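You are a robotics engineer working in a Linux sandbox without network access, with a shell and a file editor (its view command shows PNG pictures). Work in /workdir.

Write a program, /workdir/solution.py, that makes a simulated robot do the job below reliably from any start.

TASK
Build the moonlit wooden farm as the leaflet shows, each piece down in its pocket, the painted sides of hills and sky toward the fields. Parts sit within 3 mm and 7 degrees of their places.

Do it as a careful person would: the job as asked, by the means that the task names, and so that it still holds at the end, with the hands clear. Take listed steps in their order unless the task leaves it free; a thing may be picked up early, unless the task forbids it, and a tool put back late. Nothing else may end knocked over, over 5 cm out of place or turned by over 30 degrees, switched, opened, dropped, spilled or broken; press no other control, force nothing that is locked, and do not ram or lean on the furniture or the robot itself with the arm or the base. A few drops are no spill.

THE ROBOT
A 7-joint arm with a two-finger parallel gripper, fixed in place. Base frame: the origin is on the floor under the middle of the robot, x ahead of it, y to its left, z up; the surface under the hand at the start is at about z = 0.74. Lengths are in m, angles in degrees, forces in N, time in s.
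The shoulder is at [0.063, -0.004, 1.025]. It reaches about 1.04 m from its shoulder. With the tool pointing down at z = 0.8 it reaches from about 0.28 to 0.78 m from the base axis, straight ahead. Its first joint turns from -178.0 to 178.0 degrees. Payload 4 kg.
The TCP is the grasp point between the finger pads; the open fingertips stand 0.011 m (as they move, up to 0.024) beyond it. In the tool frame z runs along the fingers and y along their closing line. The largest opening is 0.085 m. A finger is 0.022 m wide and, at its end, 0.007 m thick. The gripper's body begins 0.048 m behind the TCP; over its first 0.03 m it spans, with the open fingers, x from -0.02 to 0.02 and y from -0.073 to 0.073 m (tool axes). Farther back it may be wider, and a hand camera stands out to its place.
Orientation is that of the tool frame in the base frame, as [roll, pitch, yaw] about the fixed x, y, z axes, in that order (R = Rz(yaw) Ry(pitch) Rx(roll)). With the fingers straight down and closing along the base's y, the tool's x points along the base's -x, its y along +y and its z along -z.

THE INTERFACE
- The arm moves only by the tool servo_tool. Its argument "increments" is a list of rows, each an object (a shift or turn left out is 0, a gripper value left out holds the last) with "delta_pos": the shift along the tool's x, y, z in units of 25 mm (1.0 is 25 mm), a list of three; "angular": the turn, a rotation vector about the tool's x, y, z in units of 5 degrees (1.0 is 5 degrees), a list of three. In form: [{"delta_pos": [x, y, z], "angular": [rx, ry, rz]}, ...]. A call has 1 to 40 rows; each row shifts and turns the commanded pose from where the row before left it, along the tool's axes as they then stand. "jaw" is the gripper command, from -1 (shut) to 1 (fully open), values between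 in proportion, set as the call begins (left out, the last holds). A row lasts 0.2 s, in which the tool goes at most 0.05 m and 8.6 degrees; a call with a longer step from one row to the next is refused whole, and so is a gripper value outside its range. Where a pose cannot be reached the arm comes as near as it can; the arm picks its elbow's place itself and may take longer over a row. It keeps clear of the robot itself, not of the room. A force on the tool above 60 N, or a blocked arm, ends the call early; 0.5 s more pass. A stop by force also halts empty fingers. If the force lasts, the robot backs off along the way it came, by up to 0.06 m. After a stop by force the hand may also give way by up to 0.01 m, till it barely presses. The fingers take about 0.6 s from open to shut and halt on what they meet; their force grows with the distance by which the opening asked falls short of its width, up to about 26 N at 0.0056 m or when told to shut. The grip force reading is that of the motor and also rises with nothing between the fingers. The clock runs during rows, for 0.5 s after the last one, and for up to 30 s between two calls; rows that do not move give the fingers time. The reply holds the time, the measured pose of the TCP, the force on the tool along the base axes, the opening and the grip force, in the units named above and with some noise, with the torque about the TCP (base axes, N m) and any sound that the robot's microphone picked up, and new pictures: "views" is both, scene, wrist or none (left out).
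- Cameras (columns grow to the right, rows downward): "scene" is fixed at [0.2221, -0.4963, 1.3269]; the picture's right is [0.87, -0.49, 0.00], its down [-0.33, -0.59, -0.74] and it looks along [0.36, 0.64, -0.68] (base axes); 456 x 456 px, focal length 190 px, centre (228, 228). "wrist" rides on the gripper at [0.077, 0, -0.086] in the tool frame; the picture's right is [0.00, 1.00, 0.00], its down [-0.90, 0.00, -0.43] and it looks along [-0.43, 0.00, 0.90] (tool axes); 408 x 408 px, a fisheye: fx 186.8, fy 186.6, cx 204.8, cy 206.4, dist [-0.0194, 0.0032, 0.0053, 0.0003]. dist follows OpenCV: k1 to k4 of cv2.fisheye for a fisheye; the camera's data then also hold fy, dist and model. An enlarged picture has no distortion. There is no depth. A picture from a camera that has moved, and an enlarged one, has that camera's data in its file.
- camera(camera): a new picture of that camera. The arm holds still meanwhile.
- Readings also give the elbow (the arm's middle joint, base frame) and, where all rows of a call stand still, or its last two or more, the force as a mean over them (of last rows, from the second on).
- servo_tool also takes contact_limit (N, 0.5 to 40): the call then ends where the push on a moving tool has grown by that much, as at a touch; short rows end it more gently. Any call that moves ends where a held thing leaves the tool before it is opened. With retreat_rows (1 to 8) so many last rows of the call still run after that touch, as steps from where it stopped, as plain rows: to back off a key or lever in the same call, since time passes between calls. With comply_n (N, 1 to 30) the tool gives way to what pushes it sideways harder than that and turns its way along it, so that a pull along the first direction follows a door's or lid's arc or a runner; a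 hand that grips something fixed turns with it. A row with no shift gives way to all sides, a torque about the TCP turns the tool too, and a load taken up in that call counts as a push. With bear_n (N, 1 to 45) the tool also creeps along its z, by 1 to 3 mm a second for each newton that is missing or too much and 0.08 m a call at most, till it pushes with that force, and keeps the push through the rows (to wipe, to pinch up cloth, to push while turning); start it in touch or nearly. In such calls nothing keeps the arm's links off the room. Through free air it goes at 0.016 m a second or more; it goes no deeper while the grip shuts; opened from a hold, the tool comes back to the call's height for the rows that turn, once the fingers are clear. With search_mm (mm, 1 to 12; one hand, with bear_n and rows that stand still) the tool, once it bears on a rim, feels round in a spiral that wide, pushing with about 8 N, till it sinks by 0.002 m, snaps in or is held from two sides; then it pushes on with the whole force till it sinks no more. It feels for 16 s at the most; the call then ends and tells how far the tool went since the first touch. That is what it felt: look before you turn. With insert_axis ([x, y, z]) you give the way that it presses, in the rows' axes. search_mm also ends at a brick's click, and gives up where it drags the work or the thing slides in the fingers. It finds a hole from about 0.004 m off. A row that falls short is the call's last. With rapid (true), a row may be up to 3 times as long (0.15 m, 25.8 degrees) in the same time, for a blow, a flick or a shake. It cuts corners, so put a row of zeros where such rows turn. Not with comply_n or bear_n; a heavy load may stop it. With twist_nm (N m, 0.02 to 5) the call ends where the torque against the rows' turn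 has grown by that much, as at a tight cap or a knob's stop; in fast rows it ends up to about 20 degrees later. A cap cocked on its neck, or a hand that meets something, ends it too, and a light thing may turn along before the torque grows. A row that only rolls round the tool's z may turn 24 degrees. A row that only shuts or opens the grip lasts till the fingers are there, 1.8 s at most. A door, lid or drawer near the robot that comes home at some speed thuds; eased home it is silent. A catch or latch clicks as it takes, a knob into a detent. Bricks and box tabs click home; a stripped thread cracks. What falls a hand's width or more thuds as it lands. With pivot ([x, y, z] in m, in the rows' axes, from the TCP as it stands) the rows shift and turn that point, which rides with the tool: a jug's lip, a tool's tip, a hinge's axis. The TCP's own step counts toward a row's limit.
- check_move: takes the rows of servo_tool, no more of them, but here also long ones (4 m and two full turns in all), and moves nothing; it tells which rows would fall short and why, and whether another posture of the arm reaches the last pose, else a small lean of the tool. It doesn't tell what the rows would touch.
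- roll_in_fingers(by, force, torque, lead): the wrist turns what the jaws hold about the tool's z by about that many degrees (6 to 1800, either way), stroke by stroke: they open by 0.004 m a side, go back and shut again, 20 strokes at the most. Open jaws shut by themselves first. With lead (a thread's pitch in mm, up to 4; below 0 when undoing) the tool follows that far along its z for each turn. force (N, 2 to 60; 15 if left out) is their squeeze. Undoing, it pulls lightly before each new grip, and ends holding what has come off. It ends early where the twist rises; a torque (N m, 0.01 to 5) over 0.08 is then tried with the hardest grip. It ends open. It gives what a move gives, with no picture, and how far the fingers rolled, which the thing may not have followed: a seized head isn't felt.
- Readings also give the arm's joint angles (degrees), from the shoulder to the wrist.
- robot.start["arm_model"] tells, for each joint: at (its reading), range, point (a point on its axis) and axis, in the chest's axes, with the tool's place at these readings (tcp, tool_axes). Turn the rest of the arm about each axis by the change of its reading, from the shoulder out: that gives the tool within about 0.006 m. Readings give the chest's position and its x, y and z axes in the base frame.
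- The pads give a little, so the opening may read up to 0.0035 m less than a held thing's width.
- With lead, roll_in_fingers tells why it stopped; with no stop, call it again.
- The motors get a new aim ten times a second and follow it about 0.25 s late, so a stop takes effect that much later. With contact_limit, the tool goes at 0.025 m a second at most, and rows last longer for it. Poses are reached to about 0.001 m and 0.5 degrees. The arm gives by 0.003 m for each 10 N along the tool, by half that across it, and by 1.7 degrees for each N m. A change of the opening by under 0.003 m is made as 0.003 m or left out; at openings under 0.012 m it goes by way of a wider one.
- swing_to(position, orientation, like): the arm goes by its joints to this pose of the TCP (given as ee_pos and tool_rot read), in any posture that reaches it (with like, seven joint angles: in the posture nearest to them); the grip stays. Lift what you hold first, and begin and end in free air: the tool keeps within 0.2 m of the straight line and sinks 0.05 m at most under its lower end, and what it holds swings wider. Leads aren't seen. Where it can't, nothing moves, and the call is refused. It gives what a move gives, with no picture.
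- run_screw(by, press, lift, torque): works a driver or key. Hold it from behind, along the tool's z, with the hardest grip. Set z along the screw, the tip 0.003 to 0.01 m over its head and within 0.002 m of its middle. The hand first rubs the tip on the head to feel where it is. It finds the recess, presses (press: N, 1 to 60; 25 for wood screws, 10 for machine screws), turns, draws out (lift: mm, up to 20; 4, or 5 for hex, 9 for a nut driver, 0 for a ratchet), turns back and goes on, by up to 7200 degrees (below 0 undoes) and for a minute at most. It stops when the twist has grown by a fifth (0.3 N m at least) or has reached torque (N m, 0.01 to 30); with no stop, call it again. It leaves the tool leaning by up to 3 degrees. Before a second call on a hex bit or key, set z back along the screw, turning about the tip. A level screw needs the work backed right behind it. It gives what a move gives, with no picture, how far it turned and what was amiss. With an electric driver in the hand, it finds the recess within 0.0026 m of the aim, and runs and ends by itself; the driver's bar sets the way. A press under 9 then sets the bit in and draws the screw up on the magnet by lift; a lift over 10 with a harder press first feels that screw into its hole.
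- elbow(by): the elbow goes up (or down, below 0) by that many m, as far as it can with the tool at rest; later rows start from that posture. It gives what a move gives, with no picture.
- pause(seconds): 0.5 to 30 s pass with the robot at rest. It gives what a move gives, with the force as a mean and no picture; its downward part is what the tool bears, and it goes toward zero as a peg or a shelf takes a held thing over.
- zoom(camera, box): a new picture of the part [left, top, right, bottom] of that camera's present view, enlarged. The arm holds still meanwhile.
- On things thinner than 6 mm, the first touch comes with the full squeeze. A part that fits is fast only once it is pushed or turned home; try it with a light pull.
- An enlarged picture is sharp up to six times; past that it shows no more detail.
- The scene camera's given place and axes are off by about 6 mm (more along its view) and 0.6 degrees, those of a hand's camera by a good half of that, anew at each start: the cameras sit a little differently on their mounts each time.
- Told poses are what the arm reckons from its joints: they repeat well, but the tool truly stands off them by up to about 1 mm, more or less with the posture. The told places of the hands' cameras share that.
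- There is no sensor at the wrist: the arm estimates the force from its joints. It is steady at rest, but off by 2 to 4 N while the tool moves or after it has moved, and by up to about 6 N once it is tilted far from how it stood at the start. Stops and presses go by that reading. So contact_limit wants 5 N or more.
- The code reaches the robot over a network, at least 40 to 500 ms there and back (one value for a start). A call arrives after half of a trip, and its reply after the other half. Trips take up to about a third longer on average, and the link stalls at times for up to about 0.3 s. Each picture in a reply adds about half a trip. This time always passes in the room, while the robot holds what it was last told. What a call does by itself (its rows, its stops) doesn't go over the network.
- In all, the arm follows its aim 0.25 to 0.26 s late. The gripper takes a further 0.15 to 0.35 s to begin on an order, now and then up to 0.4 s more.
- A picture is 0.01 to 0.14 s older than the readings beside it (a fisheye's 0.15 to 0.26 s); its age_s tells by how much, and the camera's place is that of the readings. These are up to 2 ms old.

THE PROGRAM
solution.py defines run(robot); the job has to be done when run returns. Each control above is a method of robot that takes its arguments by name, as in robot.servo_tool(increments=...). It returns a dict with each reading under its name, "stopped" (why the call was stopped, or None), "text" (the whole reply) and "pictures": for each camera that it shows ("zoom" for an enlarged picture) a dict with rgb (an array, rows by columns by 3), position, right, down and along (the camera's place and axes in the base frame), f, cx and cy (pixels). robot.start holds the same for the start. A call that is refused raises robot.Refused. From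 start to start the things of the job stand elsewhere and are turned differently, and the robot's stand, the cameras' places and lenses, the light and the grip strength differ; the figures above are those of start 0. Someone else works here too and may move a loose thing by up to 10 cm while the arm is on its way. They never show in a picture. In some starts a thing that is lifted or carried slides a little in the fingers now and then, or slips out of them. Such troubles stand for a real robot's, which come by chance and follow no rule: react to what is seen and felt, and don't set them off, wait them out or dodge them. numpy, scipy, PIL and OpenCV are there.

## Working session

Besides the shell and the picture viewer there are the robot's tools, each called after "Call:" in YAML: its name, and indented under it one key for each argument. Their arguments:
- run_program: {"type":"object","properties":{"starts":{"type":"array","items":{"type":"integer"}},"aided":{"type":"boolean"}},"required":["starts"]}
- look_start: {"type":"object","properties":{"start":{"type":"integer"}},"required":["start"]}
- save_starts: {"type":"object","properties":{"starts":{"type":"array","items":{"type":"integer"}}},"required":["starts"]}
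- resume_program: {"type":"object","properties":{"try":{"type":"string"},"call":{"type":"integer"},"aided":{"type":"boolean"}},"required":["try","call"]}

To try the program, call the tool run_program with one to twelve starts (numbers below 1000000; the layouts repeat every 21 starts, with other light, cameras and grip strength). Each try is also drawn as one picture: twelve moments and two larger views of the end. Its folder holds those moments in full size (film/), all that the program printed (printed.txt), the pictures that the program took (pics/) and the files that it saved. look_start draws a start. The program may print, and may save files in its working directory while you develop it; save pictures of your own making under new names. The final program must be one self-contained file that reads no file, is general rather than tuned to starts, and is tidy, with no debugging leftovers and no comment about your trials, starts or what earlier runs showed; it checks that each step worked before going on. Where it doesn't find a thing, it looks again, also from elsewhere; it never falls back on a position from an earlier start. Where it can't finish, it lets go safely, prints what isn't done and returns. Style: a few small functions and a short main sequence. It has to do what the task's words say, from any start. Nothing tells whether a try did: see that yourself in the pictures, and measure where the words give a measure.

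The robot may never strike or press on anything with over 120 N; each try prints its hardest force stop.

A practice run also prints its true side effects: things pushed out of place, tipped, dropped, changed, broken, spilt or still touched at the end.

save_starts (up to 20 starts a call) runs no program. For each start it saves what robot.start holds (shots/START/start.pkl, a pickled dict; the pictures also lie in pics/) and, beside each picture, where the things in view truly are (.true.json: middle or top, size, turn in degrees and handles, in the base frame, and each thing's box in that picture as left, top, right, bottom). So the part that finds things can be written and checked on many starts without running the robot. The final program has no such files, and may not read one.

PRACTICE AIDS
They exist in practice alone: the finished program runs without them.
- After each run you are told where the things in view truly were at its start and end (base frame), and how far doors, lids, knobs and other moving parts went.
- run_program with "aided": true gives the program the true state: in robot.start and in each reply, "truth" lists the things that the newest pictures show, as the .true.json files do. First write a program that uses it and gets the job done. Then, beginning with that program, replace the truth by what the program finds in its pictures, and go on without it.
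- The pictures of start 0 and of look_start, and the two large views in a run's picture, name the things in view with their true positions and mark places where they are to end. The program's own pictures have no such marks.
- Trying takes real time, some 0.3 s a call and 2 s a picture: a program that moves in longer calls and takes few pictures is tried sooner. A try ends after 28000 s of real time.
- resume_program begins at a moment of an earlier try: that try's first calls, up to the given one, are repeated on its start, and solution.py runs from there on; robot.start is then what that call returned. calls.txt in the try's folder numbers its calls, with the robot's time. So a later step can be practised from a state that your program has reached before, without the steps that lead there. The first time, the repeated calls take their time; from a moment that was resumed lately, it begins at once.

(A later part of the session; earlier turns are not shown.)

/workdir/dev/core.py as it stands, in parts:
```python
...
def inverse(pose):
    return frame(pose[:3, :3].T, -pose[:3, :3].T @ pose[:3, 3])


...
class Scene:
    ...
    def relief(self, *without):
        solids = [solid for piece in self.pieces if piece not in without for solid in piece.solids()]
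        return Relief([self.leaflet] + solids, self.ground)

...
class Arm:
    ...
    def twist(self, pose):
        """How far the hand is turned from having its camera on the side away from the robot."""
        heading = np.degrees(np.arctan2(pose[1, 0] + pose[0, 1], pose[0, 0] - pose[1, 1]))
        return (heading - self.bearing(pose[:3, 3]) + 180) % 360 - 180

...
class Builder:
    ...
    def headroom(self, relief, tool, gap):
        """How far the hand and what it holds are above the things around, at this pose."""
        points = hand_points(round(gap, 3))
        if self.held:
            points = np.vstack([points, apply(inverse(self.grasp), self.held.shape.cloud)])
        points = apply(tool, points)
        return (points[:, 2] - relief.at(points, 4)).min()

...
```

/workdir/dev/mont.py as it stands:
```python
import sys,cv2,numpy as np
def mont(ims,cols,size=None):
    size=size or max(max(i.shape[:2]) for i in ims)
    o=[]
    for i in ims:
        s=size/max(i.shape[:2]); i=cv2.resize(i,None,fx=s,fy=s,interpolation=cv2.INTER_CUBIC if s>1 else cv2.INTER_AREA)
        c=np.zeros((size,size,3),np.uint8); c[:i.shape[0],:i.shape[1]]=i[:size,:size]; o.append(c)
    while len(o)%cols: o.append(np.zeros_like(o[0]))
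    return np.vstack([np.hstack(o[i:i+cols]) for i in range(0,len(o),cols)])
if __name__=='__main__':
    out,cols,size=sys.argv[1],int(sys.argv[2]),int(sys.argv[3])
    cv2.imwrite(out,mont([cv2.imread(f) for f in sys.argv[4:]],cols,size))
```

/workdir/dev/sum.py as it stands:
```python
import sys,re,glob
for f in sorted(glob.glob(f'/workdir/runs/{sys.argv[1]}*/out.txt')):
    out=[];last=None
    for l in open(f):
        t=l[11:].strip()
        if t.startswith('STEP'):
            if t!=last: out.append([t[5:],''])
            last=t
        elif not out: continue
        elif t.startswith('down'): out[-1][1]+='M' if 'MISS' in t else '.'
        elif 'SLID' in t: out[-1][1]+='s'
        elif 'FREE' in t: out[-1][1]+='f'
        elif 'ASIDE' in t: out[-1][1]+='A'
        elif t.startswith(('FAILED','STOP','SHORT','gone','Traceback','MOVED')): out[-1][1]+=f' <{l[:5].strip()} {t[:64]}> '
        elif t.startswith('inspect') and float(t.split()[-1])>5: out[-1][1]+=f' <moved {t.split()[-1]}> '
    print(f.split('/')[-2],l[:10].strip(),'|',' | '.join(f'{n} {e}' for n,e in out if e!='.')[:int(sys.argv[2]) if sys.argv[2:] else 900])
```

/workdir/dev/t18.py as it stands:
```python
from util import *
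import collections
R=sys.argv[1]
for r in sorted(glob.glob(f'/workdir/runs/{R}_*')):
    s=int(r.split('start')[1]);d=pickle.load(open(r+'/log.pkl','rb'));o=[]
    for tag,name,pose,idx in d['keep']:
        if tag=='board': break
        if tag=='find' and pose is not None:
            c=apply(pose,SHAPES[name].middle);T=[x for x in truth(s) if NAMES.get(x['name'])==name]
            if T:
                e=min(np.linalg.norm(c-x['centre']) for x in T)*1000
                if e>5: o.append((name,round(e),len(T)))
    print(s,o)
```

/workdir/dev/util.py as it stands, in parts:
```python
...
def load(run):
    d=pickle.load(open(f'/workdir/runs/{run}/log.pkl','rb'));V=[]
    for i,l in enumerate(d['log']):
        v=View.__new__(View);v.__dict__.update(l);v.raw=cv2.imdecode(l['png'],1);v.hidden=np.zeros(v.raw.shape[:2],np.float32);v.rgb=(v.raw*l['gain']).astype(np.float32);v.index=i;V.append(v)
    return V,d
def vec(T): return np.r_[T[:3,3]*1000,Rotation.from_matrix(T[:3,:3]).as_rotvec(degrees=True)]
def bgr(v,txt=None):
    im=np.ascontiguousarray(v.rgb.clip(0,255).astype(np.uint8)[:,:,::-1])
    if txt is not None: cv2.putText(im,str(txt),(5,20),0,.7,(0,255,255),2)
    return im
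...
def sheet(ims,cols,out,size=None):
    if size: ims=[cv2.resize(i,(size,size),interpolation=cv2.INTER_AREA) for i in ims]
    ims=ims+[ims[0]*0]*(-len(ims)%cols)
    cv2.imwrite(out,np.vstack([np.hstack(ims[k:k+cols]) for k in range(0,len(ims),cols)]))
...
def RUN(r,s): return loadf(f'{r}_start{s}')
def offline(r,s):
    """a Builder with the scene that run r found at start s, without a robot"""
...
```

Call:
run_program:
  starts: [6,9,10,11,12,14,15,16,17,18,19,20]

```text
start 6: the program ran to its end; ended at 1470 s after 990 calls; force stops 0; side effects: none; picture: runs/019_start6/film.png
truly, at the start (base frame, m): night sky panel middle [0.295, 0.756, 0.823], turned -45.0 degrees; olive hill panel middle [0.256, 0.717, 0.801], turned -45.0 degrees; wide green hill middle [0.173, 0.722, 0.79], turned -45.0 degrees; narrow green hill middle [0.267, 0.629, 0.789], turned -45.0 degrees; wooden moon middle [0.107, 0.696, 0.821], turned -45.0 degrees; wooden tree middle [0.121, 0.644, 0.782], turned -44.0 degrees; wooden tree middle [0.054, 0.647, 0.782], turned 46.0 degrees; wooden tree middle [0.196, 0.506, 0.782], turned 34.0 degrees; green field tile middle [0.263, 0.426, 0.758], turned 145.0 degrees; red field tile middle [0.105, 0.59, 0.758], turned -28.0 degrees; olive field tile middle [0.151, 0.532, 0.758], turned 76.0 degrees; wooden barn middle [0.616, 0.438, 0.769], turned -25.0 degrees; barn roof middle [0.315, 0.347, 0.76], turned 149.0 degrees; wooden farmhouse middle [0.475, 0.199, 0.771], turned -164.0 degrees; farmhouse roof middle [0.542, 0.267, 0.761], turned -154.0 degrees; wooden chimney middle [0.672, 0.195, 0.763], turned -49.0 degrees
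truly, at the end (base frame, m): night sky panel middle [0.474, 0.539, 0.831], turned -45.0 degrees; olive hill panel middle [0.612, 0.31, 0.797], turned -90.0 degrees; wide green hill middle [0.388, 0.541, 0.798], turned -45.0 degrees; narrow green hill middle [0.484, 0.444, 0.797], turned -45.0 degrees; wooden moon middle [0.485, 0.501, 0.829], turned -45.0 degrees; wooden tree middle [0.456, 0.362, 0.794], turned -110.0 degrees; wooden tree middle [0.434, 0.457, 0.794], turned -14.0 degrees; wooden tree middle [0.41, 0.482, 0.794], turned 16.0 degrees; green field tile middle [0.308, 0.479, 0.77], turned 180.0 degrees; red field tile middle [0.351, 0.436, 0.77], turned -90.0 degrees; olive field tile middle [0.393, 0.394, 0.77], turned 90.0 degrees; wooden barn middle [0.33, 0.537, 0.781], turned -45.0 degrees; barn roof middle [0.33, 0.537, 0.808], turned 135.0 degrees; wooden farmhouse middle [0.461, 0.417, 0.783], turned 135.0 degrees; farmhouse roof middle [0.462, 0.417, 0.813], turned 135.0 degrees; wooden chimney middle [0.462, 0.417, 0.825], turned -45.0 degrees
not done: ['olive hill']

start 9: the program ran to its end; ended at 1979 s after 1235 calls; force stops 0; side effects: none; picture: runs/019_start9/film.png
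truly, at the start (base frame, m): night sky panel middle [0.721, -0.189, 0.823], turned -135.0 degrees; olive hill panel middle [0.682, -0.15, 0.801], turned -135.0 degrees; wide green hill middle [0.687, -0.067, 0.79], turned -135.0 degrees; narrow green hill middle [0.593, -0.161, 0.789], turned -135.0 degrees; wooden moon middle [0.66, -0.002, 0.821], turned -135.0 degrees; wooden tree middle [0.769, -0.217, 0.773], turned 57.0 degrees; wooden tree middle [0.572, -0.09, 0.786], turned -135.0 degrees; wooden tree middle [0.354, -0.183, 0.782], turned -139.0 degrees; green field tile middle [0.544, -0.012, 0.758], turned -135.0 degrees; red field tile middle [0.593, 0.037, 0.758], turned -135.0 degrees; olive field tile middle [0.516, -0.078, 0.758], turned 89.0 degrees; wooden barn middle [0.295, -0.591, 0.769], turned 102.0 degrees; barn roof middle [0.068, -0.424, 0.76], turned -73.0 degrees; wooden farmhouse middle [0.289, -0.415, 0.771], turned 180.0 degrees; farmhouse roof middle [0.144, -0.54, 0.761], turned 154.0 degrees; wooden chimney middle [0.233, -0.301, 0.763], turned -2.0 degrees
truly, at the end (base frame, m): night sky panel middle [0.504, -0.367, 0.831], turned -135.0 degrees; olive hill panel middle [0.213, -0.448, 0.76], turned 174.0 degrees; wide green hill middle [0.173, -0.499, 0.753], turned 155.0 degrees; narrow green hill middle [0.323, -0.508, 0.785], turned -180.0 degrees; wooden moon middle [0.465, -0.379, 0.829], turned -135.0 degrees; wooden tree middle [0.327, -0.35, 0.794], turned 31.0 degrees; wooden tree middle [0.446, -0.303, 0.794], turned -164.0 degrees; wooden tree middle [0.422, -0.328, 0.794], turned -150.0 degrees; green field tile middle [0.444, -0.202, 0.77], turned -180.0 degrees; red field tile middle [0.401, -0.244, 0.77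], turned -180.0 degrees; olive field tile middle [0.359, -0.287, 0.77], turned 90.0 degrees; wooden barn middle [0.501, -0.225, 0.781], turned -135.0 degrees; barn roof middle [0.501, -0.225, 0.808], turned 45.0 degrees; wooden farmhouse middle [0.381, -0.355, 0.783], turned -135.0 degrees; farmhouse roof middle [0.381, -0.355, 0.813], turned -134.0 degrees; wooden chimney middle [0.381, -0.355, 0.825], turned 46.0 degrees
not done: ['wide hill', 'narrow hill', 'olive hill']

start 10: the program ran to its end; ended at 1474 s after 755 calls; force stops 0; side effects: none; picture: runs/019_start10/film.png
truly, at the start (base frame, m): night sky panel middle [0.685, -0.224, 0.823], turned -135.0 degrees; olive hill panel middle [0.646, -0.185, 0.801], turned -135.0 degrees; wide green hill middle [0.651, -0.103, 0.79], turned -135.0 degrees; narrow green hill middle [0.558, -0.196, 0.789], turned -135.0 degrees; wooden moon middle [0.625, -0.037, 0.821], turned -135.0 degrees; wooden tree middle [0.386, -0.171, 0.782], turned -156.0 degrees; wooden tree middle [0.579, -0.083, 0.786], turned -45.0 degrees; wooden tree middle [0.73, -0.245, 0.773], turned -128.0 degrees; green field tile middle [0.52, -0.076, 0.758], turned -103.0 degrees; red field tile middle [0.558, 0.002, 0.758], turned -135.0 degrees; olive field tile middle [0.341, -0.216, 0.758], turned 152.0 degrees; wooden barn middle [0.256, -0.549, 0.769], turned 149.0 degrees; barn roof middle [0.062, -0.44, 0.76], turned -57.0 degrees; wooden farmhouse middle [0.244, -0.641, 0.771], turned -68.0 degrees; farmhouse roof middle [0.124, -0.626, 0.761], turned -90.0 degrees; wooden chimney middle [0.206, -0.315, 0.763], turned -112.0 degrees
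truly, at the end (base frame, m): night sky panel middle [0.469, -0.403, 0.831], turned -135.0 degrees; olive hill panel middle [0.441, -0.376, 0.809], turned -135.0 degrees; wide green hill middle [0.47, -0.317, 0.798], turned -135.0 degrees; narrow green hill middle [0.373, -0.414, 0.797], turned -135.0 degrees; wooden moon middle [0.43, -0.414, 0.829], turned -135.0 degrees; wooden tree middle [0.411, -0.339, 0.794], turned -168.0 degrees; wooden tree middle [0.387, -0.364, 0.794], turned -17.0 degrees; wooden tree middle [0.291, -0.385, 0.794], turned -130.0 degrees; green field tile middle [0.408, -0.237, 0.77], turned -90.0 degrees; red field tile middle [0.366, -0.279, 0.77], turned 180.0 degrees; olive field tile middle [0.324, -0.322, 0.77], turned 180.0 degrees; wooden barn middle [0.466, -0.26, 0.781], turned -135.0 degrees; barn roof middle [0.466, -0.26, 0.808], turned 45.0 degrees; wooden farmhouse middle [0.345, -0.391, 0.783], turned -135.0 degrees; farmhouse roof middle [0.346, -0.391, 0.813], turned -135.0 degrees; wooden chimney middle [0.346, -0.391, 0.825], turned -135.0 degrees
not done: []

start 11: the program ran to its end; ended at 1355 s after 770 calls; force stops 0; side effects: none; picture: runs/019_start11/film.png
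truly, at the start (base frame, m): night sky panel middle [0.756, -0.224, 0.823], turned -135.0 degrees; olive hill panel middle [0.717, -0.185, 0.801], turned -135.0 degrees; wide green hill middle [0.722, -0.103, 0.79], turned -135.0 degrees; narrow green hill middle [0.629, -0.196, 0.789], turned -135.0 degrees; wooden moon middle [0.696, -0.037, 0.821], turned -135.0 degrees; wooden tree middle [0.544, -0.084, 0.782], turned -83.0 degrees; wooden tree middle [0.607, -0.125, 0.786], turned -135.0 degrees; wooden tree middle [0.721, -0.332, 0.773], turned 39.0 degrees; green field tile middle [0.579, -0.047, 0.758], turned -135.0 degrees; red field tile middle [0.639, -0.023, 0.758], turned 146.0 degrees; olive field tile middle [0.514, -0.136, 0.758], turned -173.0 degrees; wooden barn middle [0.19, -0.658, 0.766], turned 98.0 degrees; barn roof middle [0.128, -0.441, 0.76], turned -65.0 degrees; wooden farmhouse middle [0.405, -0.551, 0.771], turned 25.0 degrees; farmhouse roof middle [0.273, -0.315, 0.761], turned 76.0 degrees; wooden chimney middle [0.107, -0.54, 0.763], turned 73.0 degrees
truly, at the end (base frame, m): night sky panel middle [0.54, -0.403, 0.831], turned -135.0 degrees; olive hill panel middle [0.513, -0.376, 0.809], turned -135.0 degrees; wide green hill middle [0.541, -0.317, 0.798], turned -135.0 degrees; narrow green hill middle [0.444, -0.414, 0.797], turned -135.0 degrees; wooden moon middle [0.501, -0.415, 0.829], turned -135.0 degrees; wooden tree middle [0.482, -0.339, 0.794], turned -115.0 degrees; wooden tree middle [0.457, -0.363, 0.794], turned -163.0 degrees; wooden tree middle [0.363, -0.385, 0.794], turned 76.0 degrees; green field tile middle [0.479, -0.237, 0.77], turned -180.0 degrees; red field tile middle [0.437, -0.279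, 0.77], turned 90.0 degrees; olive field tile middle [0.394, -0.322, 0.77], turned 180.0 degrees; wooden barn middle [0.537, -0.26, 0.781], turned -135.0 degrees; barn roof middle [0.537, -0.26, 0.808], turned 45.0 degrees; wooden farmhouse middle [0.416, -0.391, 0.783], turned 45.0 degrees; farmhouse roof middle [0.416, -0.391, 0.813], turned 45.0 degrees; wooden chimney middle [0.416, -0.391, 0.825], turned 135.0 degrees
not done: []

start 12: the program ran to its end; ended at 1783 s after 972 calls; force stops 0; side effects: none; picture: runs/019_start12/film.png
truly, at the start (base frame, m): night sky panel middle [0.685, -0.224, 0.823], turned -135.0 degrees; olive hill panel middle [0.646, -0.185, 0.801], turned -135.0 degrees; wide green hill middle [0.651, -0.103, 0.79], turned -135.0 degrees; narrow green hill middle [0.558, -0.196, 0.789], turned -135.0 degrees; wooden moon middle [0.625, -0.037, 0.821], turned -135.0 degrees; wooden tree middle [0.583, -0.357, 0.782], turned -173.0 degrees; wooden tree middle [0.489, -0.072, 0.782], turned -22.0 degrees; wooden tree middle [0.525, -0.408, 0.782], turned 47.0 degrees; green field tile middle [0.642, -0.326, 0.754], turned -70.0 degrees; red field tile middle [0.591, 0.001, 0.758], turned -4.0 degrees; olive field tile middle [0.34, -0.219, 0.758], turned -29.0 degrees; wooden barn middle [0.365, -0.545, 0.769], turned -50.0 degrees; barn roof middle [0.185, -0.288, 0.758], turned -39.0 degrees; wooden farmhouse middle [0.225, -0.535, 0.771], turned -133.0 degrees; farmhouse roof middle [0.143, -0.549, 0.761], turned 153.0 degrees; wooden chimney middle [0.254, -0.47, 0.763], turned -70.0 degrees
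truly, at the end (base frame, m): night sky panel middle [0.469, -0.403, 0.831], turned -135.0 degrees; olive hill panel middle [0.442, -0.376, 0.809], turned -135.0 degrees; wide green hill middle [0.47, -0.317, 0.798], turned -135.0 degrees; narrow green hill middle [0.373, -0.414, 0.797], turned -135.0 degrees; wooden moon middle [0.431, -0.414, 0.829], turned -135.0 degrees; wooden tree middle [0.292, -0.384, 0.794], turned -152.0 degrees; wooden tree middle [0.411, -0.339, 0.794], turned -61.0 degrees; wooden tree middle [0.387, -0.363, 0.794], turned 46.0 degrees; green field tile middle [0.409, -0.237, 0.77], turned -90.0 degrees; red field tile middle [0.366, -0.279, 0.77], turned -90.0 degrees; olive field tile middle [0.323, -0.322, 0.77], turned 0.0 degrees; wooden barn middle [0.467, -0.259, 0.781], turned 45.0 degrees; barn roof middle [0.467, -0.259, 0.808], turned 45.0 degrees; wooden farmhouse middle [0.346, -0.39, 0.783], turned -135.0 degrees; farmhouse roof middle [0.346, -0.391, 0.813], turned -135.0 degrees; wooden chimney middle [0.346, -0.391, 0.825], turned -45.0 degrees
not done: []

start 14: the program ran to its end; ended at 1559 s after 794 calls; force stops 0; side effects: none; picture: runs/019_start14/film.png
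truly, at the start (base frame, m): night sky panel middle [0.721, -0.189, 0.823], turned -135.0 degrees; olive hill panel middle [0.682, -0.15, 0.801], turned -135.0 degrees; wide green hill middle [0.687, -0.067, 0.79], turned -135.0 degrees; narrow green hill middle [0.593, -0.161, 0.789], turned -135.0 degrees; wooden moon middle [0.66, -0.002, 0.821], turned -135.0 degrees; wooden tree middle [0.427, -0.13, 0.782], turned -169.0 degrees; wooden tree middle [0.685, -0.295, 0.773], turned -8.0 degrees; wooden tree middle [0.52, -0.031, 0.782], turned 117.0 degrees; green field tile middle [0.371, -0.173, 0.758], turned -6.0 degrees; red field tile middle [0.581, 0.009, 0.758], turned -14.0 degrees; olive field tile middle [0.494, -0.103, 0.758], turned -122.0 degrees; wooden barn middle [0.245, -0.675, 0.769], turned -148.0 degrees; barn roof middle [0.212, -0.518, 0.76], turned -135.0 degrees; wooden farmhouse middle [0.138, -0.576, 0.771], turned 65.0 degrees; farmhouse roof middle [0.12, -0.43, 0.761], turned 49.0 degrees; wooden chimney middle [0.187, -0.325, 0.763], turned -172.0 degrees
truly, at the end (base frame, m): night sky panel middle [0.504, -0.368, 0.831], turned -135.0 degrees; olive hill panel middle [0.477, -0.341, 0.809], turned -135.0 degrees; wide green hill middle [0.505, -0.282, 0.798], turned -135.0 degrees; narrow green hill middle [0.409, -0.378, 0.797], turned -135.0 degrees; wooden moon middle [0.466, -0.379, 0.829], turned -135.0 degrees; wooden tree middle [0.422, -0.328, 0.794], turned 165.0 degrees; wooden tree middle [0.327, -0.35, 0.794], turned 15.0 degrees; wooden tree middle [0.447, -0.303, 0.794], turned 90.0 degrees; green field tile middle [0.443, -0.202, 0.77], turned 0.0 degrees; red field tile middle [0.401, -0.244, 0.77],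 turned -90.0 degrees; olive field tile middle [0.359, -0.286, 0.77], turned 180.0 degrees; wooden barn middle [0.502, -0.224, 0.781], turned -135.0 degrees; barn roof middle [0.502, -0.224, 0.808], turned -135.0 degrees; wooden farmhouse middle [0.381, -0.355, 0.783], turned 45.0 degrees; farmhouse roof middle [0.382, -0.355, 0.813], turned 45.0 degrees; wooden chimney middle [0.382, -0.355, 0.825], turned -135.0 degrees
not done: []

start 15: the program ran to its end; ended at 1358 s after 695 calls; force stops 0; side effects: none; picture: runs/019_start15/film.png
truly, at the start (base frame, m): night sky panel middle [0.721, -0.118, 0.823], turned -135.0 degrees; olive hill panel middle [0.682, -0.079, 0.801], turned -135.0 degrees; wide green hill middle [0.687, 0.003, 0.79], turned -135.0 degrees; narrow green hill middle [0.593, -0.09, 0.789], turned -135.0 degrees; wooden moon middle [0.66, 0.069, 0.821], turned -135.0 degrees; wooden tree middle [0.529, -0.011, 0.782], turned -88.0 degrees; wooden tree middle [0.748, -0.273, 0.752], turned 93.0 degrees; wooden tree middle [0.642, -0.249, 0.773], turned -3.0 degrees; green field tile middle [0.399, -0.076, 0.758], turned 126.0 degrees; red field tile middle [0.578, 0.073, 0.758], turned -124.0 degrees; olive field tile middle [0.513, 0.045, 0.758], turned 38.0 degrees; wooden barn middle [0.153, -0.289, 0.769], turned 177.0 degrees; barn roof middle [0.269, -0.166, 0.76], turned -25.0 degrees; wooden farmhouse middle [0.213, -0.554, 0.771], turned 42.0 degrees; farmhouse roof middle [0.084, -0.474, 0.759], turned 51.0 degrees; wooden silo middle [0.19, -0.466, 0.78], turned 159.0 degrees
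truly, at the end (base frame, m): night sky panel middle [0.504, -0.297, 0.831], turned -135.0 degrees; olive hill panel middle [0.477, -0.27, 0.809], turned -135.0 degrees; wide green hill middle [0.506, -0.211, 0.798], turned -135.0 degrees; narrow green hill middle [0.409, -0.308, 0.797], turned -135.0 degrees; wooden moon middle [0.466, -0.308, 0.829], turned -135.0 degrees; wooden tree middle [0.447, -0.232, 0.794], turned -119.0 degrees; wooden tree middle [0.327, -0.279, 0.794], turned 58.0 degrees; wooden tree middle [0.422, -0.258, 0.794], turned -16.0 degrees; green field tile middle [0.443, -0.131, 0.77], turned 90.0 degrees; red field tile middle [0.402, -0.173, 0.77], turned 180.0 degrees; olive field tile middle [0.359, -0.216, 0.77], turned 0.0 degrees; wooden barn middle [0.502, -0.153, 0.781], turned -135.0 degrees; barn roof middle [0.502, -0.153, 0.808], turned 45.0 degrees; wooden farmhouse middle [0.381, -0.284, 0.783], turned 45.0 degrees; farmhouse roof middle [0.382, -0.285, 0.813], turned 45.0 degrees; wooden chimney middle [0.382, -0.285, 0.825], turned 45.0 degrees
not done: []

start 16: the program ran to its end; ended at 2176 s after 1186 calls; force stops 0; side effects: none; picture: runs/019_start16/film.png
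truly, at the start (base frame, m): night sky panel middle [0.685, -0.295, 0.823], turned -135.0 degrees; olive hill panel middle [0.646, -0.256, 0.801], turned -135.0 degrees; wide green hill middle [0.651, -0.173, 0.79], turned -135.0 degrees; narrow green hill middle [0.558, -0.267, 0.789], turned -135.0 degrees; wooden moon middle [0.625, -0.108, 0.821], turned -135.0 degrees; wooden tree middle [0.529, -0.132, 0.782], turned -62.0 degrees; wooden tree middle [0.537, -0.196, 0.786], turned -135.0 degrees; wooden tree middle [0.431, -0.204, 0.782], turned 62.0 degrees; green field tile middle [0.652, -0.387, 0.754], turned -69.0 degrees; red field tile middle [0.559, -0.089, 0.758], turned 41.0 degrees; olive field tile middle [0.5, -0.172, 0.758], turned 137.0 degrees; wooden barn middle [0.351, -0.629, 0.769], turned 73.0 degrees; barn roof middle [0.178, -0.361, 0.758], turned 167.0 degrees; wooden farmhouse middle [0.101, -0.469, 0.771], turned 79.0 degrees; farmhouse roof middle [0.129, -0.687, 0.761], turned 133.0 degrees; wooden chimney middle [0.21, -0.749, 0.763], turned 101.0 degrees
truly, at the end (base frame, m): night sky panel middle [0.469, -0.474, 0.831], turned -135.0 degrees; olive hill panel middle [0.218, -0.634, 0.797], turned -180.0 degrees; wide green hill middle [0.47, -0.388, 0.798], turned -135.0 degrees; narrow green hill middle [0.373, -0.485, 0.797], turned -135.0 degrees; wooden moon middle [0.43, -0.485, 0.829], turned -135.0 degrees; wooden tree middle [0.411, -0.41, 0.794], turned -89.0 degrees; wooden tree middle [0.292, -0.456, 0.794], turned 178.0 degrees; wooden tree middle [0.386, -0.434, 0.794], turned 45.0 degrees; green field tile middle [0.408, -0.308, 0.77], turned -90.0 degrees; red field tile middle [0.366, -0.35, 0.77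], turned 0.0 degrees; olive field tile middle [0.323, -0.393, 0.77], turned 90.0 degrees; wooden barn middle [0.466, -0.331, 0.781], turned 45.0 degrees; barn roof middle [0.466, -0.331, 0.808], turned -134.0 degrees; wooden farmhouse middle [0.346, -0.461, 0.783], turned 45.0 degrees; farmhouse roof middle [0.346, -0.461, 0.813], turned -135.0 degrees; wooden chimney middle [0.346, -0.461, 0.825], turned 135.0 degrees
not done: ['olive hill']

start 17: the program ran to its end; ended at 1216 s after 767 calls; force stops 0; side effects: farm tree0 on the floor; picture: runs/019_start17/film.png
truly, at the start (base frame, m): night sky panel middle [0.685, -0.154, 0.823], turned -135.0 degrees; olive hill panel middle [0.646, -0.115, 0.801], turned -135.0 degrees; wide green hill middle [0.651, -0.032, 0.79], turned -135.0 degrees; narrow green hill middle [0.558, -0.125, 0.789], turned -135.0 degrees; wooden moon middle [0.625, 0.034, 0.821], turned -135.0 degrees; wooden tree middle [0.431, -0.059, 0.782], turned -64.0 degrees; wooden tree middle [0.537, -0.055, 0.786], turned -135.0 degrees; green field tile middle [0.578, 0.093, 0.758], turned -56.0 degrees; red field tile middle [0.375, -0.117, 0.758], turned 140.0 degrees; olive field tile middle [0.487, -0.033, 0.758], turned 70.0 degrees; wooden barn middle [0.14, -0.365, 0.769], turned -114.0 degrees; barn roof middle [0.073, -0.344, 0.76], turned 125.0 degrees; wooden farmhouse middle [0.225, -0.349, 0.771], turned -74.0 degrees; farmhouse roof middle [0.221, -0.233, 0.761], turned -95.0 degrees; wooden chimney middle [0.245, -0.557, 0.763], turned 29.0 degrees; wooden silo middle [0.117, -0.452, 0.78], turned -148.0 degrees
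truly, at the end (base frame, m): night sky panel middle [0.485, -0.283, 0.831], turned -132.0 degrees; olive hill panel middle [0.456, -0.257, 0.809], turned -132.0 degrees; wide green hill middle [0.482, -0.196, 0.798], turned -132.0 degrees; narrow green hill middle [0.389, -0.298, 0.797], turned -132.0 degrees; wooden moon middle [0.66, 0.132, 0.767], turned 48.0 degrees; wooden tree middle [0.633, 0.066, 0.012], turned -52.0 degrees; wooden tree middle [0.424, -0.221, 0.794], turned -161.0 degrees; wooden tree middle [0.4, -0.248, 0.794], turned -75.0 degrees; green field tile middle [0.416, -0.12, 0.77], turned -87.0 degrees; red field tile middle [0.375, -0.164, 0.77], turned 93.0 degrees; olive field tile middle [0.336, -0.209, 0.77], turned 3.0 degrees; wooden barn middle [0.475, -0.14, 0.781], turned -132.0 degrees; barn roof middle [0.475, -0.14, 0.808], turned -133.0 degrees; wooden farmhouse middle [0.361, -0.276, 0.783], turned -132.0 degrees; farmhouse roof middle [0.362, -0.276, 0.813], turned -132.0 degrees; wooden chimney middle [0.362, -0.276, 0.825], turned 48.0 degrees
not done: ['right tree', 'moon']

start 18: the program ran to its end; ended at 1715 s after 1132 calls; force stops 0; side effects: none; picture: runs/019_start18/film.png
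truly, at the start (base frame, m): night sky panel middle [0.721, -0.118, 0.823], turned -135.0 degrees; olive hill panel middle [0.682, -0.079, 0.801], turned -135.0 degrees; wide green hill middle [0.687, 0.004, 0.79], turned -135.0 degrees; narrow green hill middle [0.593, -0.09, 0.789], turned -135.0 degrees; wooden moon middle [0.66, 0.069, 0.821], turned -135.0 degrees; wooden tree middle [0.614, 0.023, 0.786], turned -135.0 degrees; wooden tree middle [0.572, -0.019, 0.786], turned -135.0 degrees; wooden tree middle [0.44, -0.054, 0.782], turned 132.0 degrees; green field tile middle [0.561, 0.071, 0.758], turned 94.0 degrees; red field tile middle [0.625, 0.113, 0.758], turned 176.0 degrees; olive field tile middle [0.502, -0.008, 0.758], turned -17.0 degrees; wooden barn middle [0.242, -0.577, 0.769], turned -39.0 degrees; barn roof middle [0.125, -0.508, 0.759], turned 94.0 degrees; wooden farmhouse middle [0.094, -0.383, 0.771], turned -9.0 degrees; farmhouse roof middle [0.367, -0.449, 0.761], turned -145.0 degrees; wooden chimney middle [0.25, -0.44, 0.763], turned -12.0 degrees
truly, at the end (base frame, m): night sky panel middle [0.504, -0.297, 0.831], turned -135.0 degrees; olive hill panel middle [0.213, -0.394, 0.797], turned 150.0 degrees; wide green hill middle [0.506, -0.211, 0.798], turned -135.0 degrees; narrow green hill middle [0.408, -0.307, 0.797], turned -135.0 degrees; wooden moon middle [0.466, -0.308, 0.829], turned -135.0 degrees; wooden tree middle [0.327, -0.279, 0.794], turned 180.0 degrees; wooden tree middle [0.447, -0.232, 0.794], turned -165.0 degrees; wooden tree middle [0.422, -0.258, 0.794], turned 105.0 degrees; green field tile middle [0.444, -0.131, 0.77], turned 90.0 degrees; red field tile middle [0.402, -0.174, 0.77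], turned 180.0 degrees; olive field tile middle [0.359, -0.216, 0.77], turned -90.0 degrees; wooden barn middle [0.502, -0.154, 0.781], turned 45.0 degrees; barn roof middle [0.502, -0.154, 0.808], turned -135.0 degrees; wooden farmhouse middle [0.381, -0.285, 0.783], turned 45.0 degrees; farmhouse roof middle [0.381, -0.284, 0.813], turned -135.0 degrees; wooden chimney middle [0.381, -0.284, 0.825], turned 45.0 degrees
not done: ['olive hill']

start 19: the program ran to its end; ended at 980 s after 645 calls; force stops 0; side effects: none; picture: runs/019_start19/film.png
truly, at the start (base frame, m): night sky panel middle [0.65, -0.189, 0.823], turned -135.0 degrees; olive hill panel middle [0.611, -0.15, 0.801], turned -135.0 degrees; wide green hill middle [0.616, -0.067, 0.79], turned -135.0 degrees; narrow green hill middle [0.523, -0.161, 0.789], turned -135.0 degrees; wooden moon middle [0.59, -0.001, 0.821], turned -135.0 degrees; wooden tree middle [0.544, -0.047, 0.786], turned -135.0 degrees; wooden tree middle [0.407, -0.096, 0.782], turned -115.0 degrees; wooden tree middle [0.5, -0.361, 0.782], turned -112.0 degrees; green field tile middle [0.473, -0.012, 0.758], turned -135.0 degrees; red field tile middle [0.554, 0.026, 0.758], turned -135.0 degrees; olive field tile middle [0.298, -0.185, 0.758], turned 83.0 degrees; wooden barn middle [0.154, -0.626, 0.769], turned 68.0 degrees; barn roof middle [0.22, -0.457, 0.76], turned -94.0 degrees; wooden farmhouse middle [0.114, -0.568, 0.771], turned -74.0 degrees; farmhouse roof middle [0.088, -0.447, 0.761], turned 178.0 degrees; wooden chimney middle [0.311, -0.546, 0.763], turned 67.0 degrees
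truly, at the end (base frame, m): night sky panel middle [0.434, -0.368, 0.831], turned -135.0 degrees; olive hill panel middle [0.406, -0.341, 0.809], turned -135.0 degrees; wide green hill middle [0.435, -0.281, 0.798], turned -135.0 degrees; narrow green hill middle [0.338, -0.378, 0.797], turned -135.0 degrees; wooden moon middle [0.395, -0.379, 0.829], turned -135.0 degrees; wooden tree middle [0.256, -0.35, 0.794], turned 180.0 degrees; wooden tree middle [0.376, -0.304, 0.794], turned -145.0 degrees; wooden tree middle [0.351, -0.329, 0.794], turned -127.0 degrees; green field tile middle [0.373, -0.202, 0.77], turned 180.0 degrees; red field tile middle [0.331, -0.244, 0.77], turned 90.0 degrees; olive field tile middle [0.288, -0.287, 0.77], turned 90.0 degrees; wooden barn middle [0.431, -0.224, 0.781], turned 45.0 degrees; barn roof middle [0.431, -0.224, 0.808], turned 45.0 degrees; wooden farmhouse middle [0.31, -0.356, 0.783], turned -135.0 degrees; farmhouse roof middle [0.311, -0.356, 0.813], turned -135.0 degrees; wooden chimney middle [0.311, -0.356, 0.825], turned 45.0 degrees
not done: []

start 20: the program ran to its end; ended at 1232 s after 749 calls; force stops 0; side effects: none; picture: runs/019_start20/film.png
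truly, at the start (base frame, m): night sky panel middle [0.721, -0.189, 0.823], turned -135.0 degrees; olive hill panel middle [0.682, -0.15, 0.801], turned -135.0 degrees; wide green hill middle [0.687, -0.067, 0.79], turned -135.0 degrees; narrow green hill middle [0.593, -0.161, 0.789], turned -135.0 degrees; wooden moon middle [0.66, -0.002, 0.821], turned -135.0 degrees; wooden tree middle [0.614, -0.048, 0.786], turned -135.0 degrees; wooden tree middle [0.505, -0.11, 0.782], turned -144.0 degrees; wooden tree middle [0.737, -0.24, 0.773], turned 27.0 degrees; green field tile middle [0.551, -0.042, 0.758], turned -31.0 degrees; red field tile middle [0.611, 0.055, 0.758], turned 131.0 degrees; olive field tile middle [0.457, -0.077, 0.758], turned -65.0 degrees; wooden barn middle [0.191, -0.39, 0.769], turned -8.0 degrees; barn roof middle [0.136, -0.576, 0.76], turned 38.0 degrees; wooden farmhouse middle [0.343, -0.475, 0.771], turned 21.0 degrees; farmhouse roof middle [0.343, -0.154, 0.761], turned 101.0 degrees; wooden chimney middle [0.131, -0.422, 0.763], turned -169.0 degrees
truly, at the end (base frame, m): night sky panel middle [0.504, -0.368, 0.831], turned -135.0 degrees; olive hill panel middle [0.477, -0.341, 0.809], turned -135.0 degrees; wide green hill middle [0.505, -0.281, 0.798], turned -135.0 degrees; narrow green hill middle [0.408, -0.378, 0.797], turned -135.0 degrees; wooden moon middle [0.466, -0.379, 0.829], turned -135.0 degrees; wooden tree middle [0.422, -0.328, 0.794], turned -165.0 degrees; wooden tree middle [0.447, -0.304, 0.794], turned -170.0 degrees; wooden tree middle [0.327, -0.349, 0.794], turned 75.0 degrees; green field tile middle [0.444, -0.202, 0.77], turned -90.0 degrees; red field tile middle [0.401, -0.244, 0.77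], turned 90.0 degrees; olive field tile middle [0.359, -0.287, 0.77], turned -90.0 degrees; wooden barn middle [0.502, -0.224, 0.781], turned 45.0 degrees; barn roof middle [0.502, -0.225, 0.808], turned 45.0 degrees; wooden farmhouse middle [0.381, -0.355, 0.783], turned 45.0 degrees; farmhouse roof middle [0.381, -0.355, 0.813], turned 45.0 degrees; wooden chimney middle [0.382, -0.356, 0.825], turned -135.0 degrees
not done: []
```

```bash
cd /workdir && python3 dev/sum.py 019 700
```

```text
019_start10 1474 v234 | red tile  <208 FAILED the red tile has moved>  <moved 78.01> . | farmhouse roof MMM. | right tree A.. | chimney .. | olive hill  <1265 FAILED the olive hill can't be reached> .
019_start11 1355 v239 | red tile M. | olive tile M. | left tree M. | middle tree fM. | right tree A.. | chimney .. | olive hill  <1156 FAILED the olive hill can't be reached>  <1170 FAILED the olive hill can't be reached> . | moon  <moved 5.89> .
019_start12 1782 v295 | green tile A.. | red tile M <359 SHORT 3.30 0.20 [-20.0, 55.7, -0.7, 41.5, 1.2, 82.0, 64.4]> . <405 FAILED the sky does not sit home> M. <520 FAILED the sky does not sit home> M. <635 FAILED the sky does not sit home> M.. | pumpkin  <976 FAILED the fingers met something beside the pumpkin> . | barn roof M. | middle tree M.
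019_start14 1558 v244 | green tile  <135 FAILED the green tile has moved>  <moved 30.23> . | barn  <moved 8.37> s. | silo  <moved 5.79> A <483 STOP stopped in row 14: the arm was blocked (forearm on somethin>  <483 SHORT 23.84 1.22 [-98.2, 72.8, 9.4, 34.3, -30.0, 106.9, -31.6]>  <483 FAILED stopped in row 14: the arm was blocked (forearm on someth> A.A.. | farmhouse roof  <734 STOP stopped in row 6: the held thing left the tool; the command>  <734 SHORT 64.56 0.87 [-50.0, 32.0, 9.2, 109.7, -7.6, 38.6, 19.6]>  <734 FAILED stopped in row 6: the held thing left the tool; the comma> M <768 STOP None [-0.7, 1.7, 1.6] []>  <768 SHORT 29.60 1.28 [-9.2, 61.9, -11.6, 2.3, 11.5, 100.7, -0.1]> . | barn roof  <865 STOP stopped
019_start15 1358 v208 | right tree A.A.. | moon . <1242 FAILED the moon does not sit home>  <moved 12.80> .
019_start16 2176 v356 | green tile A.Af... | olive tile A.. | barn  <588 STOP stopped in row 11: the held thing left the tool; the comman>  <588 SHORT 11.27 0.59 [-23.6, 40.0, 20.9, 83.4, -15.7, 59.5, -86.4]>  <588 FAILED stopped in row 11: the held thing left the tool; the comm>  <617 STOP None [-1.4, 3.6, 0.0] []>  <617 SHORT 14.44 0.59 [-17.8, 62.2, -10.1, 1.3, 9.9, 101.1, -0.1]>  <628 gone sky 7.26> . | silo  <762 STOP stopped in row 7: the held thing left the tool; the command>  <762 SHORT 138.37 15.88 [-62.5, 43.0, 2.3, 77.8, -1.9, 59.1, 79.2]>  <762 FAILED stopped in row 7: the held thing left the tool; the comma> . | olive hill  <1326 FAILED the olive hill can't be reached>  <1334 FAILED the olive hill can'
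019_start17 1216 v256 | green tile  <124 SHORT 28.68 1.66 [1.4, 42.8, -13.8, 85.3, 12.6, 52.0, 104.5]>  <124 FAILED the green tile has moved>  <127 SHORT 29.95 1.62 [2.5, 54.0, -13.0, 58.1, 11.0, 70.6, 110.1]>  <128 SHORT 11.44 0.69 [1.4, 51.3, -14.0, 52.9, 10.4, 78.2, 112.1]>  <moved 13.54>  <137 SHORT 32.52 1.72 [1.7, 44.0, -13.7, 82.3, 11.1, 54.5, 104.8]>  <137 FAILED the green tile has moved>  <139 SHORT 31.46 1.80 [3.3, 54.3, -13.9, 59.3, 12.6, 68.3, 109.7]>  <141 SHORT 3.60 0.14 [4.3, 51.0, -12.7, 53.7, 10.5, 76.7, 111.1]>  <144 SHORT 3.56 0.15 [-9.2, 34.9, -14.5, 87.6, 9.8, 58.8, 116.6]>  <moved 42.05> . | red tile  <moved 45.37> . | olive tile  <moved 49.81> . | farmhouse  <moved 41.30> . | barn  <moved 38.
019_start18 1715 v347 | barn roof MMsMMMMMMMMM <668 FAILED the barn roof does not go in> M. | right tree MMM. | olive hill  <1029 FAILED the olive hill can't be reached>  <1036 FAILED the olive hill can't be reached>  <1044 FAILED the olive hill can't be reached>  <1051 FAILED the olive hill can't be reached>  | moon . <1106 FAILED the moon does not sit home>  <moved 14.52> . <1152 FAILED the moon does not sit home> . | olive hill A.A.A.A.A.A.As.A.A.A.A.A.
019_start19 980 v197 | olive tile  <216 FAILED the olive tile has moved>  <moved 97.48> . | pumpkin A..
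019_start20 1231 v236 | right tree A.. | chimney . <884 FAILED the sky does not sit home> .. | moon  <moved 5.51> .
019_start6 1470 v295 | red tile M. | olive hill  <773 FAILED the olive hill can't be reached>  <780 FAILED the olive hill can't be reached>  <787 FAILED the olive hill can't be reached>  <794 FAILED the olive hill can't be reached>  | sky A.. | olive hill A.A.A.A.A.A.A.A.A.A.A.A.
019_start9 1979 v319 | green tile M. | farmhouse  <moved 82.44> . | barn roof  <moved 8.23> . | left tree M. | right tree A. <733 FAILED the sky does not sit home> . | wide hill A.A.A.A.A.A.A.A.A.A.A.A. | narrow hill A.A.A.A.A.A.A.A.A.A.A.A. | olive hill A <1792 SHORT 8.78 0.47 [-60.0, 29.8, 6.3, 105.7, -5.3, 44.6, 69.0]>  <1795 SHORT 3.61 0.70 [-59.6, 29.3, 6.5, 106.6, -5.0, 43.6, 68.7]>  <1796 SHORT 4.32 0.81 [-59.5, 29.3, 6.5, 106.7, -5.0, 43.4, 68.6]> M <moved 79.34>  <1815 FAILED the olive hill can't be reached>  <1835 FAILED the olive hill can't be reached>  <1841 FAILED the olive hill can't be reached>  <1847 FAILED the olive hill can't be reached>  | olive hill  <1952 FAILED the olive hill can't be reached
```

```bash
cd /workdir; sed -n 1,22p runs/019_start17/out.txt | awk '{$1=$1};1' | cut -c1-125; grep "board \|moved" runs/019_start17/out.txt | sed -n 6,14p | awk '{$1=$1};1' | cut -c1-100; echo; grep -A22 "SKY BACK" runs/019_start9/out.txt | grep -v "grip\|inhand\|board" | awk '{$1=$1};1' | cut -c1-110 | head -8;  grep -B3 -A12 "733 v.*FAILED" runs/019_start9/out.txt | grep -v "grip\|inhand\|board" | awk '{$1=$1};1' | cut -c1-110
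```

```text
64 v10 CAL 0.98 [ 6.1 2.2 -1.6 -0.2 -0.1 -0.1] [ 404.4 -269.7 767.8 -0.1 -0. -45.1]
91 v18 STEP green tile
121 v21 inspect 0.86 0.94 [-133.2 378. -20.3] tilt 0 moved 2.12
121 v21 plan 31.82 [-0. 0. 33.1] pitch 0.00 twist 114 116
124 v21 SHORT 28.68 1.66 [1.4, 42.8, -13.8, 85.3, 12.6, 52.0, 104.5]
124 v22 FAILED the green tile has moved
124 v22 STEP green tile
127 v22 SHORT 29.95 1.62 [2.5, 54.0, -13.0, 58.1, 11.0, 70.6, 110.1]
128 v23 SHORT 11.44 0.69 [1.4, 51.3, -14.0, 52.9, 10.4, 78.2, 112.1]
134 v25 inspect 0.93 0.93 [-139.6 389.9 -20. ] tilt 0 moved 13.54
134 v25 plan 31.75 [-0. 0. 33.1] pitch 0.00 twist 113 116
137 v25 SHORT 32.52 1.72 [1.7, 44.0, -13.7, 82.3, 11.1, 54.5, 104.8]
137 v26 FAILED the green tile has moved
137 v26 STEP green tile
139 v26 SHORT 31.46 1.80 [3.3, 54.3, -13.9, 59.3, 12.6, 68.3, 109.7]
141 v27 SHORT 3.60 0.14 [4.3, 51.0, -12.7, 53.7, 10.5, 76.7, 111.1]
144 v27 SHORT 3.56 0.15 [-9.2, 34.9, -14.5, 87.6, 9.8, 58.8, 116.6]
146 v29 inspect 0.00 0.83 [-174.4 413.6 -21.3] tilt 0 moved 42.05
146 v29 plan 21.34 [ 0. 0. 33.1] pitch 0.00 twist 21 26
166 v30 grip 0.86 1.39 gap 30.00 30.00 [ 0.1 0.2 -0.6 -0. 0.1 -0. ]
172 v31 inhand 0.90 0.86 0.76 foot [0.1 0.6 0.1] rot [-0. 0. 0.] gap 30.00
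172 v32 board 0.11 [-0.41, -1.33, -0.04, 0.82]
172 v32 board 0.11 [-0.41, -1.33, -0.04, 0.82]
175 v34 board 0.22 [-0.71, -1.27, 0.01, 0.8]
175 v35 board 1.00 [-0.47, 1.32, -1.11, 1.67]
194 v38 inspect 0.00 0.77 [-127.9 87.9 -18.9] tilt 0 moved 45.37
209 v41 board 0.98 [-0.2, 0.09, 0.22, 0.01]
235 v46 inspect 0.00 0.86 [-107. 225.1 -19.9] tilt 0 moved 49.81
249 v49 board 0.99 [0.0, 0.05, 0.21, -0.02]
272 v54 inspect 0.01 0.82 [ -69.9 -182.8 -19.4] tilt 0 moved 41.30
290 v57 board 1.00 [0.19, 0.26, 0.08, 0.03]

720 v133 down n 3 [ 0.8 -0.2 -1.4] [1.2 0.2 0.2] [0.8, 0.8, 2.9] j3 -6.30
726 v137 seat 0.04 0.89 [-8.6 0.3 -0.9] [-0.2 -7. 0.1]
733 v143 seat 0.06 0.82 [-8.5 0.2 -0.8] [-0.2 -7.2 0. ]
733 v143 FAILED the sky does not sit home
733 v143 STEP right tree
751 v146 inspect 0.86 0.86 [170.8 295.4 -28.3] tilt 0 moved 0.37
751 v146 plan 17.46 [-1.2 0.7 42.9] pitch 5.00 twist -17 -7
774 v149 down n 0 [ 1. 0.1 -10.7] [ 0.3 0.2 -0.2] [0.0, -0.3, 1.4] j3 3.50
781 v151 seat 0.90 0.90 [ 0.1 -0.2 0.9] [0.6 0.1 1.1]
781 v151 STEP chimney
788 v154 inspect 0.92 0.92 [-149.2 -143.6 -19.8] tilt 0 moved 1.48
788 v154 plan 21.82 [ 0. -0. 42.] pitch 0.00 twist -32 3
```

```bash
cd /workdir/dev && OMP_NUM_THREADS=1 python3 t18.py 019 | sed "s/('sky', [0-9], 1),\? \?//" | grep -v "\[\]"; cat > t25.py <<'EOF'
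from util import *
for r in sorted(glob.glob('/workdir/runs/01[89]_*')):
    d=pickle.load(open(r+'/log.pkl','rb'));o=[];seen=set()
    for tag,name,pose,idx in d['keep']:
        if tag in('board','plank'): B=pose
        if tag=='held': last=idx[-1]
        if tag=='seat' and name in('sky','moon') and idx[0] not in seen and idx[0]-last<4:
            seen.add(idx[0]);l=d['log'][idx[0]];T=inverse(B)@l['tool'];P=inverse(B)@pose
            x=min((52,71,90),key=lambda x:abs(x-T[0,3]*1000));lean=np.degrees(P[0,2])
            o.append('%s %+.1f %+.1f g%d%s'%(name[0],T[0,3]*1000-x,-np.degrees(T[0,2]),l['gap']*1000,' TIP%+d'%lean if abs(lean)>3.5 else ''))
    print(r[-11:].replace('_start',':').lstrip('/s'),' | '.join(o))
EOF
OMP_NUM_THREADS=1 python3 t25.py
```

```text
14 [('barn', 9, 1)]
17 [('tree', 214, 2)]
9 [('barn roof', 9, 1)]
018:0 m -1.6 -0.1 g14 | s -0.6 -0.2 g13 | s +0.7 +0.0 g13
018:1 s -1.0 -0.0 g13 | s -1.4 -0.1 g13 | s -0.7 -0.1 g13 | s -0.7 -0.1 g13 | m -0.9 +0.0 g13 | s -1.2 -0.8 g13 | s -1.2 -0.2 g14
018:13 m -0.2 +0.5 g13 | s -0.5 +0.2 g13
018:2 m -0.6 +0.0 g14 | m -0.5 +0.0 g14 | s -1.1 +0.0 g13
018:4 m +0.7 +0.0 g13 | s +0.4 +0.1 g13
018:5 m +0.2 -0.0 g13 TIP-6 | m +0.7 -0.2 g13 | s +0.1 +0.0 g13 | s +1.0 +0.0 g13 | s +2.1 +0.4 g13
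018:7 m -0.1 -0.1 g13 | s +0.9 +0.1 g13
018:8 s +0.7 -0.1 g13 | s +1.1 +0.3 g13 | m +0.5 +0.1 g14 | s +0.5 +0.3 g13 | s +0.2 +0.5 g14 | s -0.0 +0.4 g13
019:10 s +0.1 +0.4 g32 | s +0.6 +0.1 g32 | m -0.3 +0.1 g32 | s -0.6 +0.0 g32
019:11 s +1.0 -0.1 g33 | s +1.6 +0.1 g33 | m +0.9 +0.0 g32 | s +0.7 +0.3 g14
019:12 s +2.1 +0.3 g33 | s +0.6 -0.1 g33 | s +0.7 -0.3 g33 | s +1.1 -0.3 g33 | s +1.4 -0.1 g33 | m -0.9 -0.3 g32 | s +1.1 +0.3 g14
019:14 m +0.4 +0.3 g32 | s -1.2 -0.4 g13
019:15 m -0.5 +0.1 g32 TIP-7 | m -0.4 -0.0 g32 | s +0.2 -0.1 g32
019:16 s +1.0 +0.5 g32 | s -0.2 +0.2 g32 | m -0.3 -0.1 g32 TIP-7 | m -0.4 +0.1 g32 | s +0.7 +0.1 g32 | m +21.5 -0.1 g70
019:17 
019:18 m +0.2 +0.2 g32 TIP-7 | m +0.8 +0.6 g32 TIP+7 | m -0.4 -0.1 g32 | s +0.2 +0.4 g13 | m +0.6 +0.2 g70
019:19 m +0.6 +0.4 g32 | s +0.3 -0.5 g13
019:20 s +0.8 +0.0 g32 | s +1.7 +0.3 g32 | s +2.2 +0.5 g32 | m -0.3 -0.1 g32 | s +1.1 +0.1 g13
019:6 m +0.3 +0.6 g31 | s +0.1 -0.0 g13 | m +43.9 -19.5 g70
019:9 s +0.3 -0.1 g33 TIP-6 | m +5.8 +0.0 g64 | s -1.4 -0.2 g13
```

```bash
cd /workdir/dev && OMP_NUM_THREADS=1 python3 - <<'EOF'
from util import *
b=offline('019',17);sc=b.scene;V,d=RUN('019',17);I=inverse(sc.board)
for p in sc.pieces:
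    if p.name in('tree','moon','green tile'): print(p.name,vec(I@p.pose).round())
for i in (19,20,21,22,23,26): print(i,vec(I@V[i].tool)[:3].round(),round(b.arm.twist(V[i].tool)),V[i].gap,round(b.headroom(sc.relief(),V[i].tool,V[i].gap)*1000))
ims=[bgr(V[i],i) for i in (19,21,22,23)]
sheet(ims,4,'/tmp/a.png',340)
EOF
sed -n '50,62p' ../runs/019_start17/calls.txt | paste -s
```

```text
moon [-59. 369. -15.  -0.   0. 180.]
tree [-130.  167.  -19.   -0.    0.   42.]
tree [-58. 245. -15.   0.  -0.  44.]
tree [154. 216. -28.   0.   0.  49.]
green tile [-134.  379.  -18.    4.   -2.   79.]
19 [-43. 442. 118.] 117 0.0699 2
20 [-73. 286. 103.] 126 0.0703 16
21 [ 20. 349.  90.] 128 0.0703 15
22 [-121.  383.   71.] 114 0.0425 33
23 [-63. 443.  85.] 116 0.0718 -35
26 [-121.  393.   73.] 113 0.0403 33
50 113.9 s servo_tool	51 114.0 s zoom	52 115.1 s servo_tool	53 117.8 s servo_tool	54 117.9 s zoom	55 119.0 s servo_tool	56 120.9 s servo_tool	57 121.0 s zoom	58 123.9 s servo_tool	59 123.9 s zoom	60 126.6 s servo_tool	61 126.6 s zoom	62 128.1 s servo_tool
```

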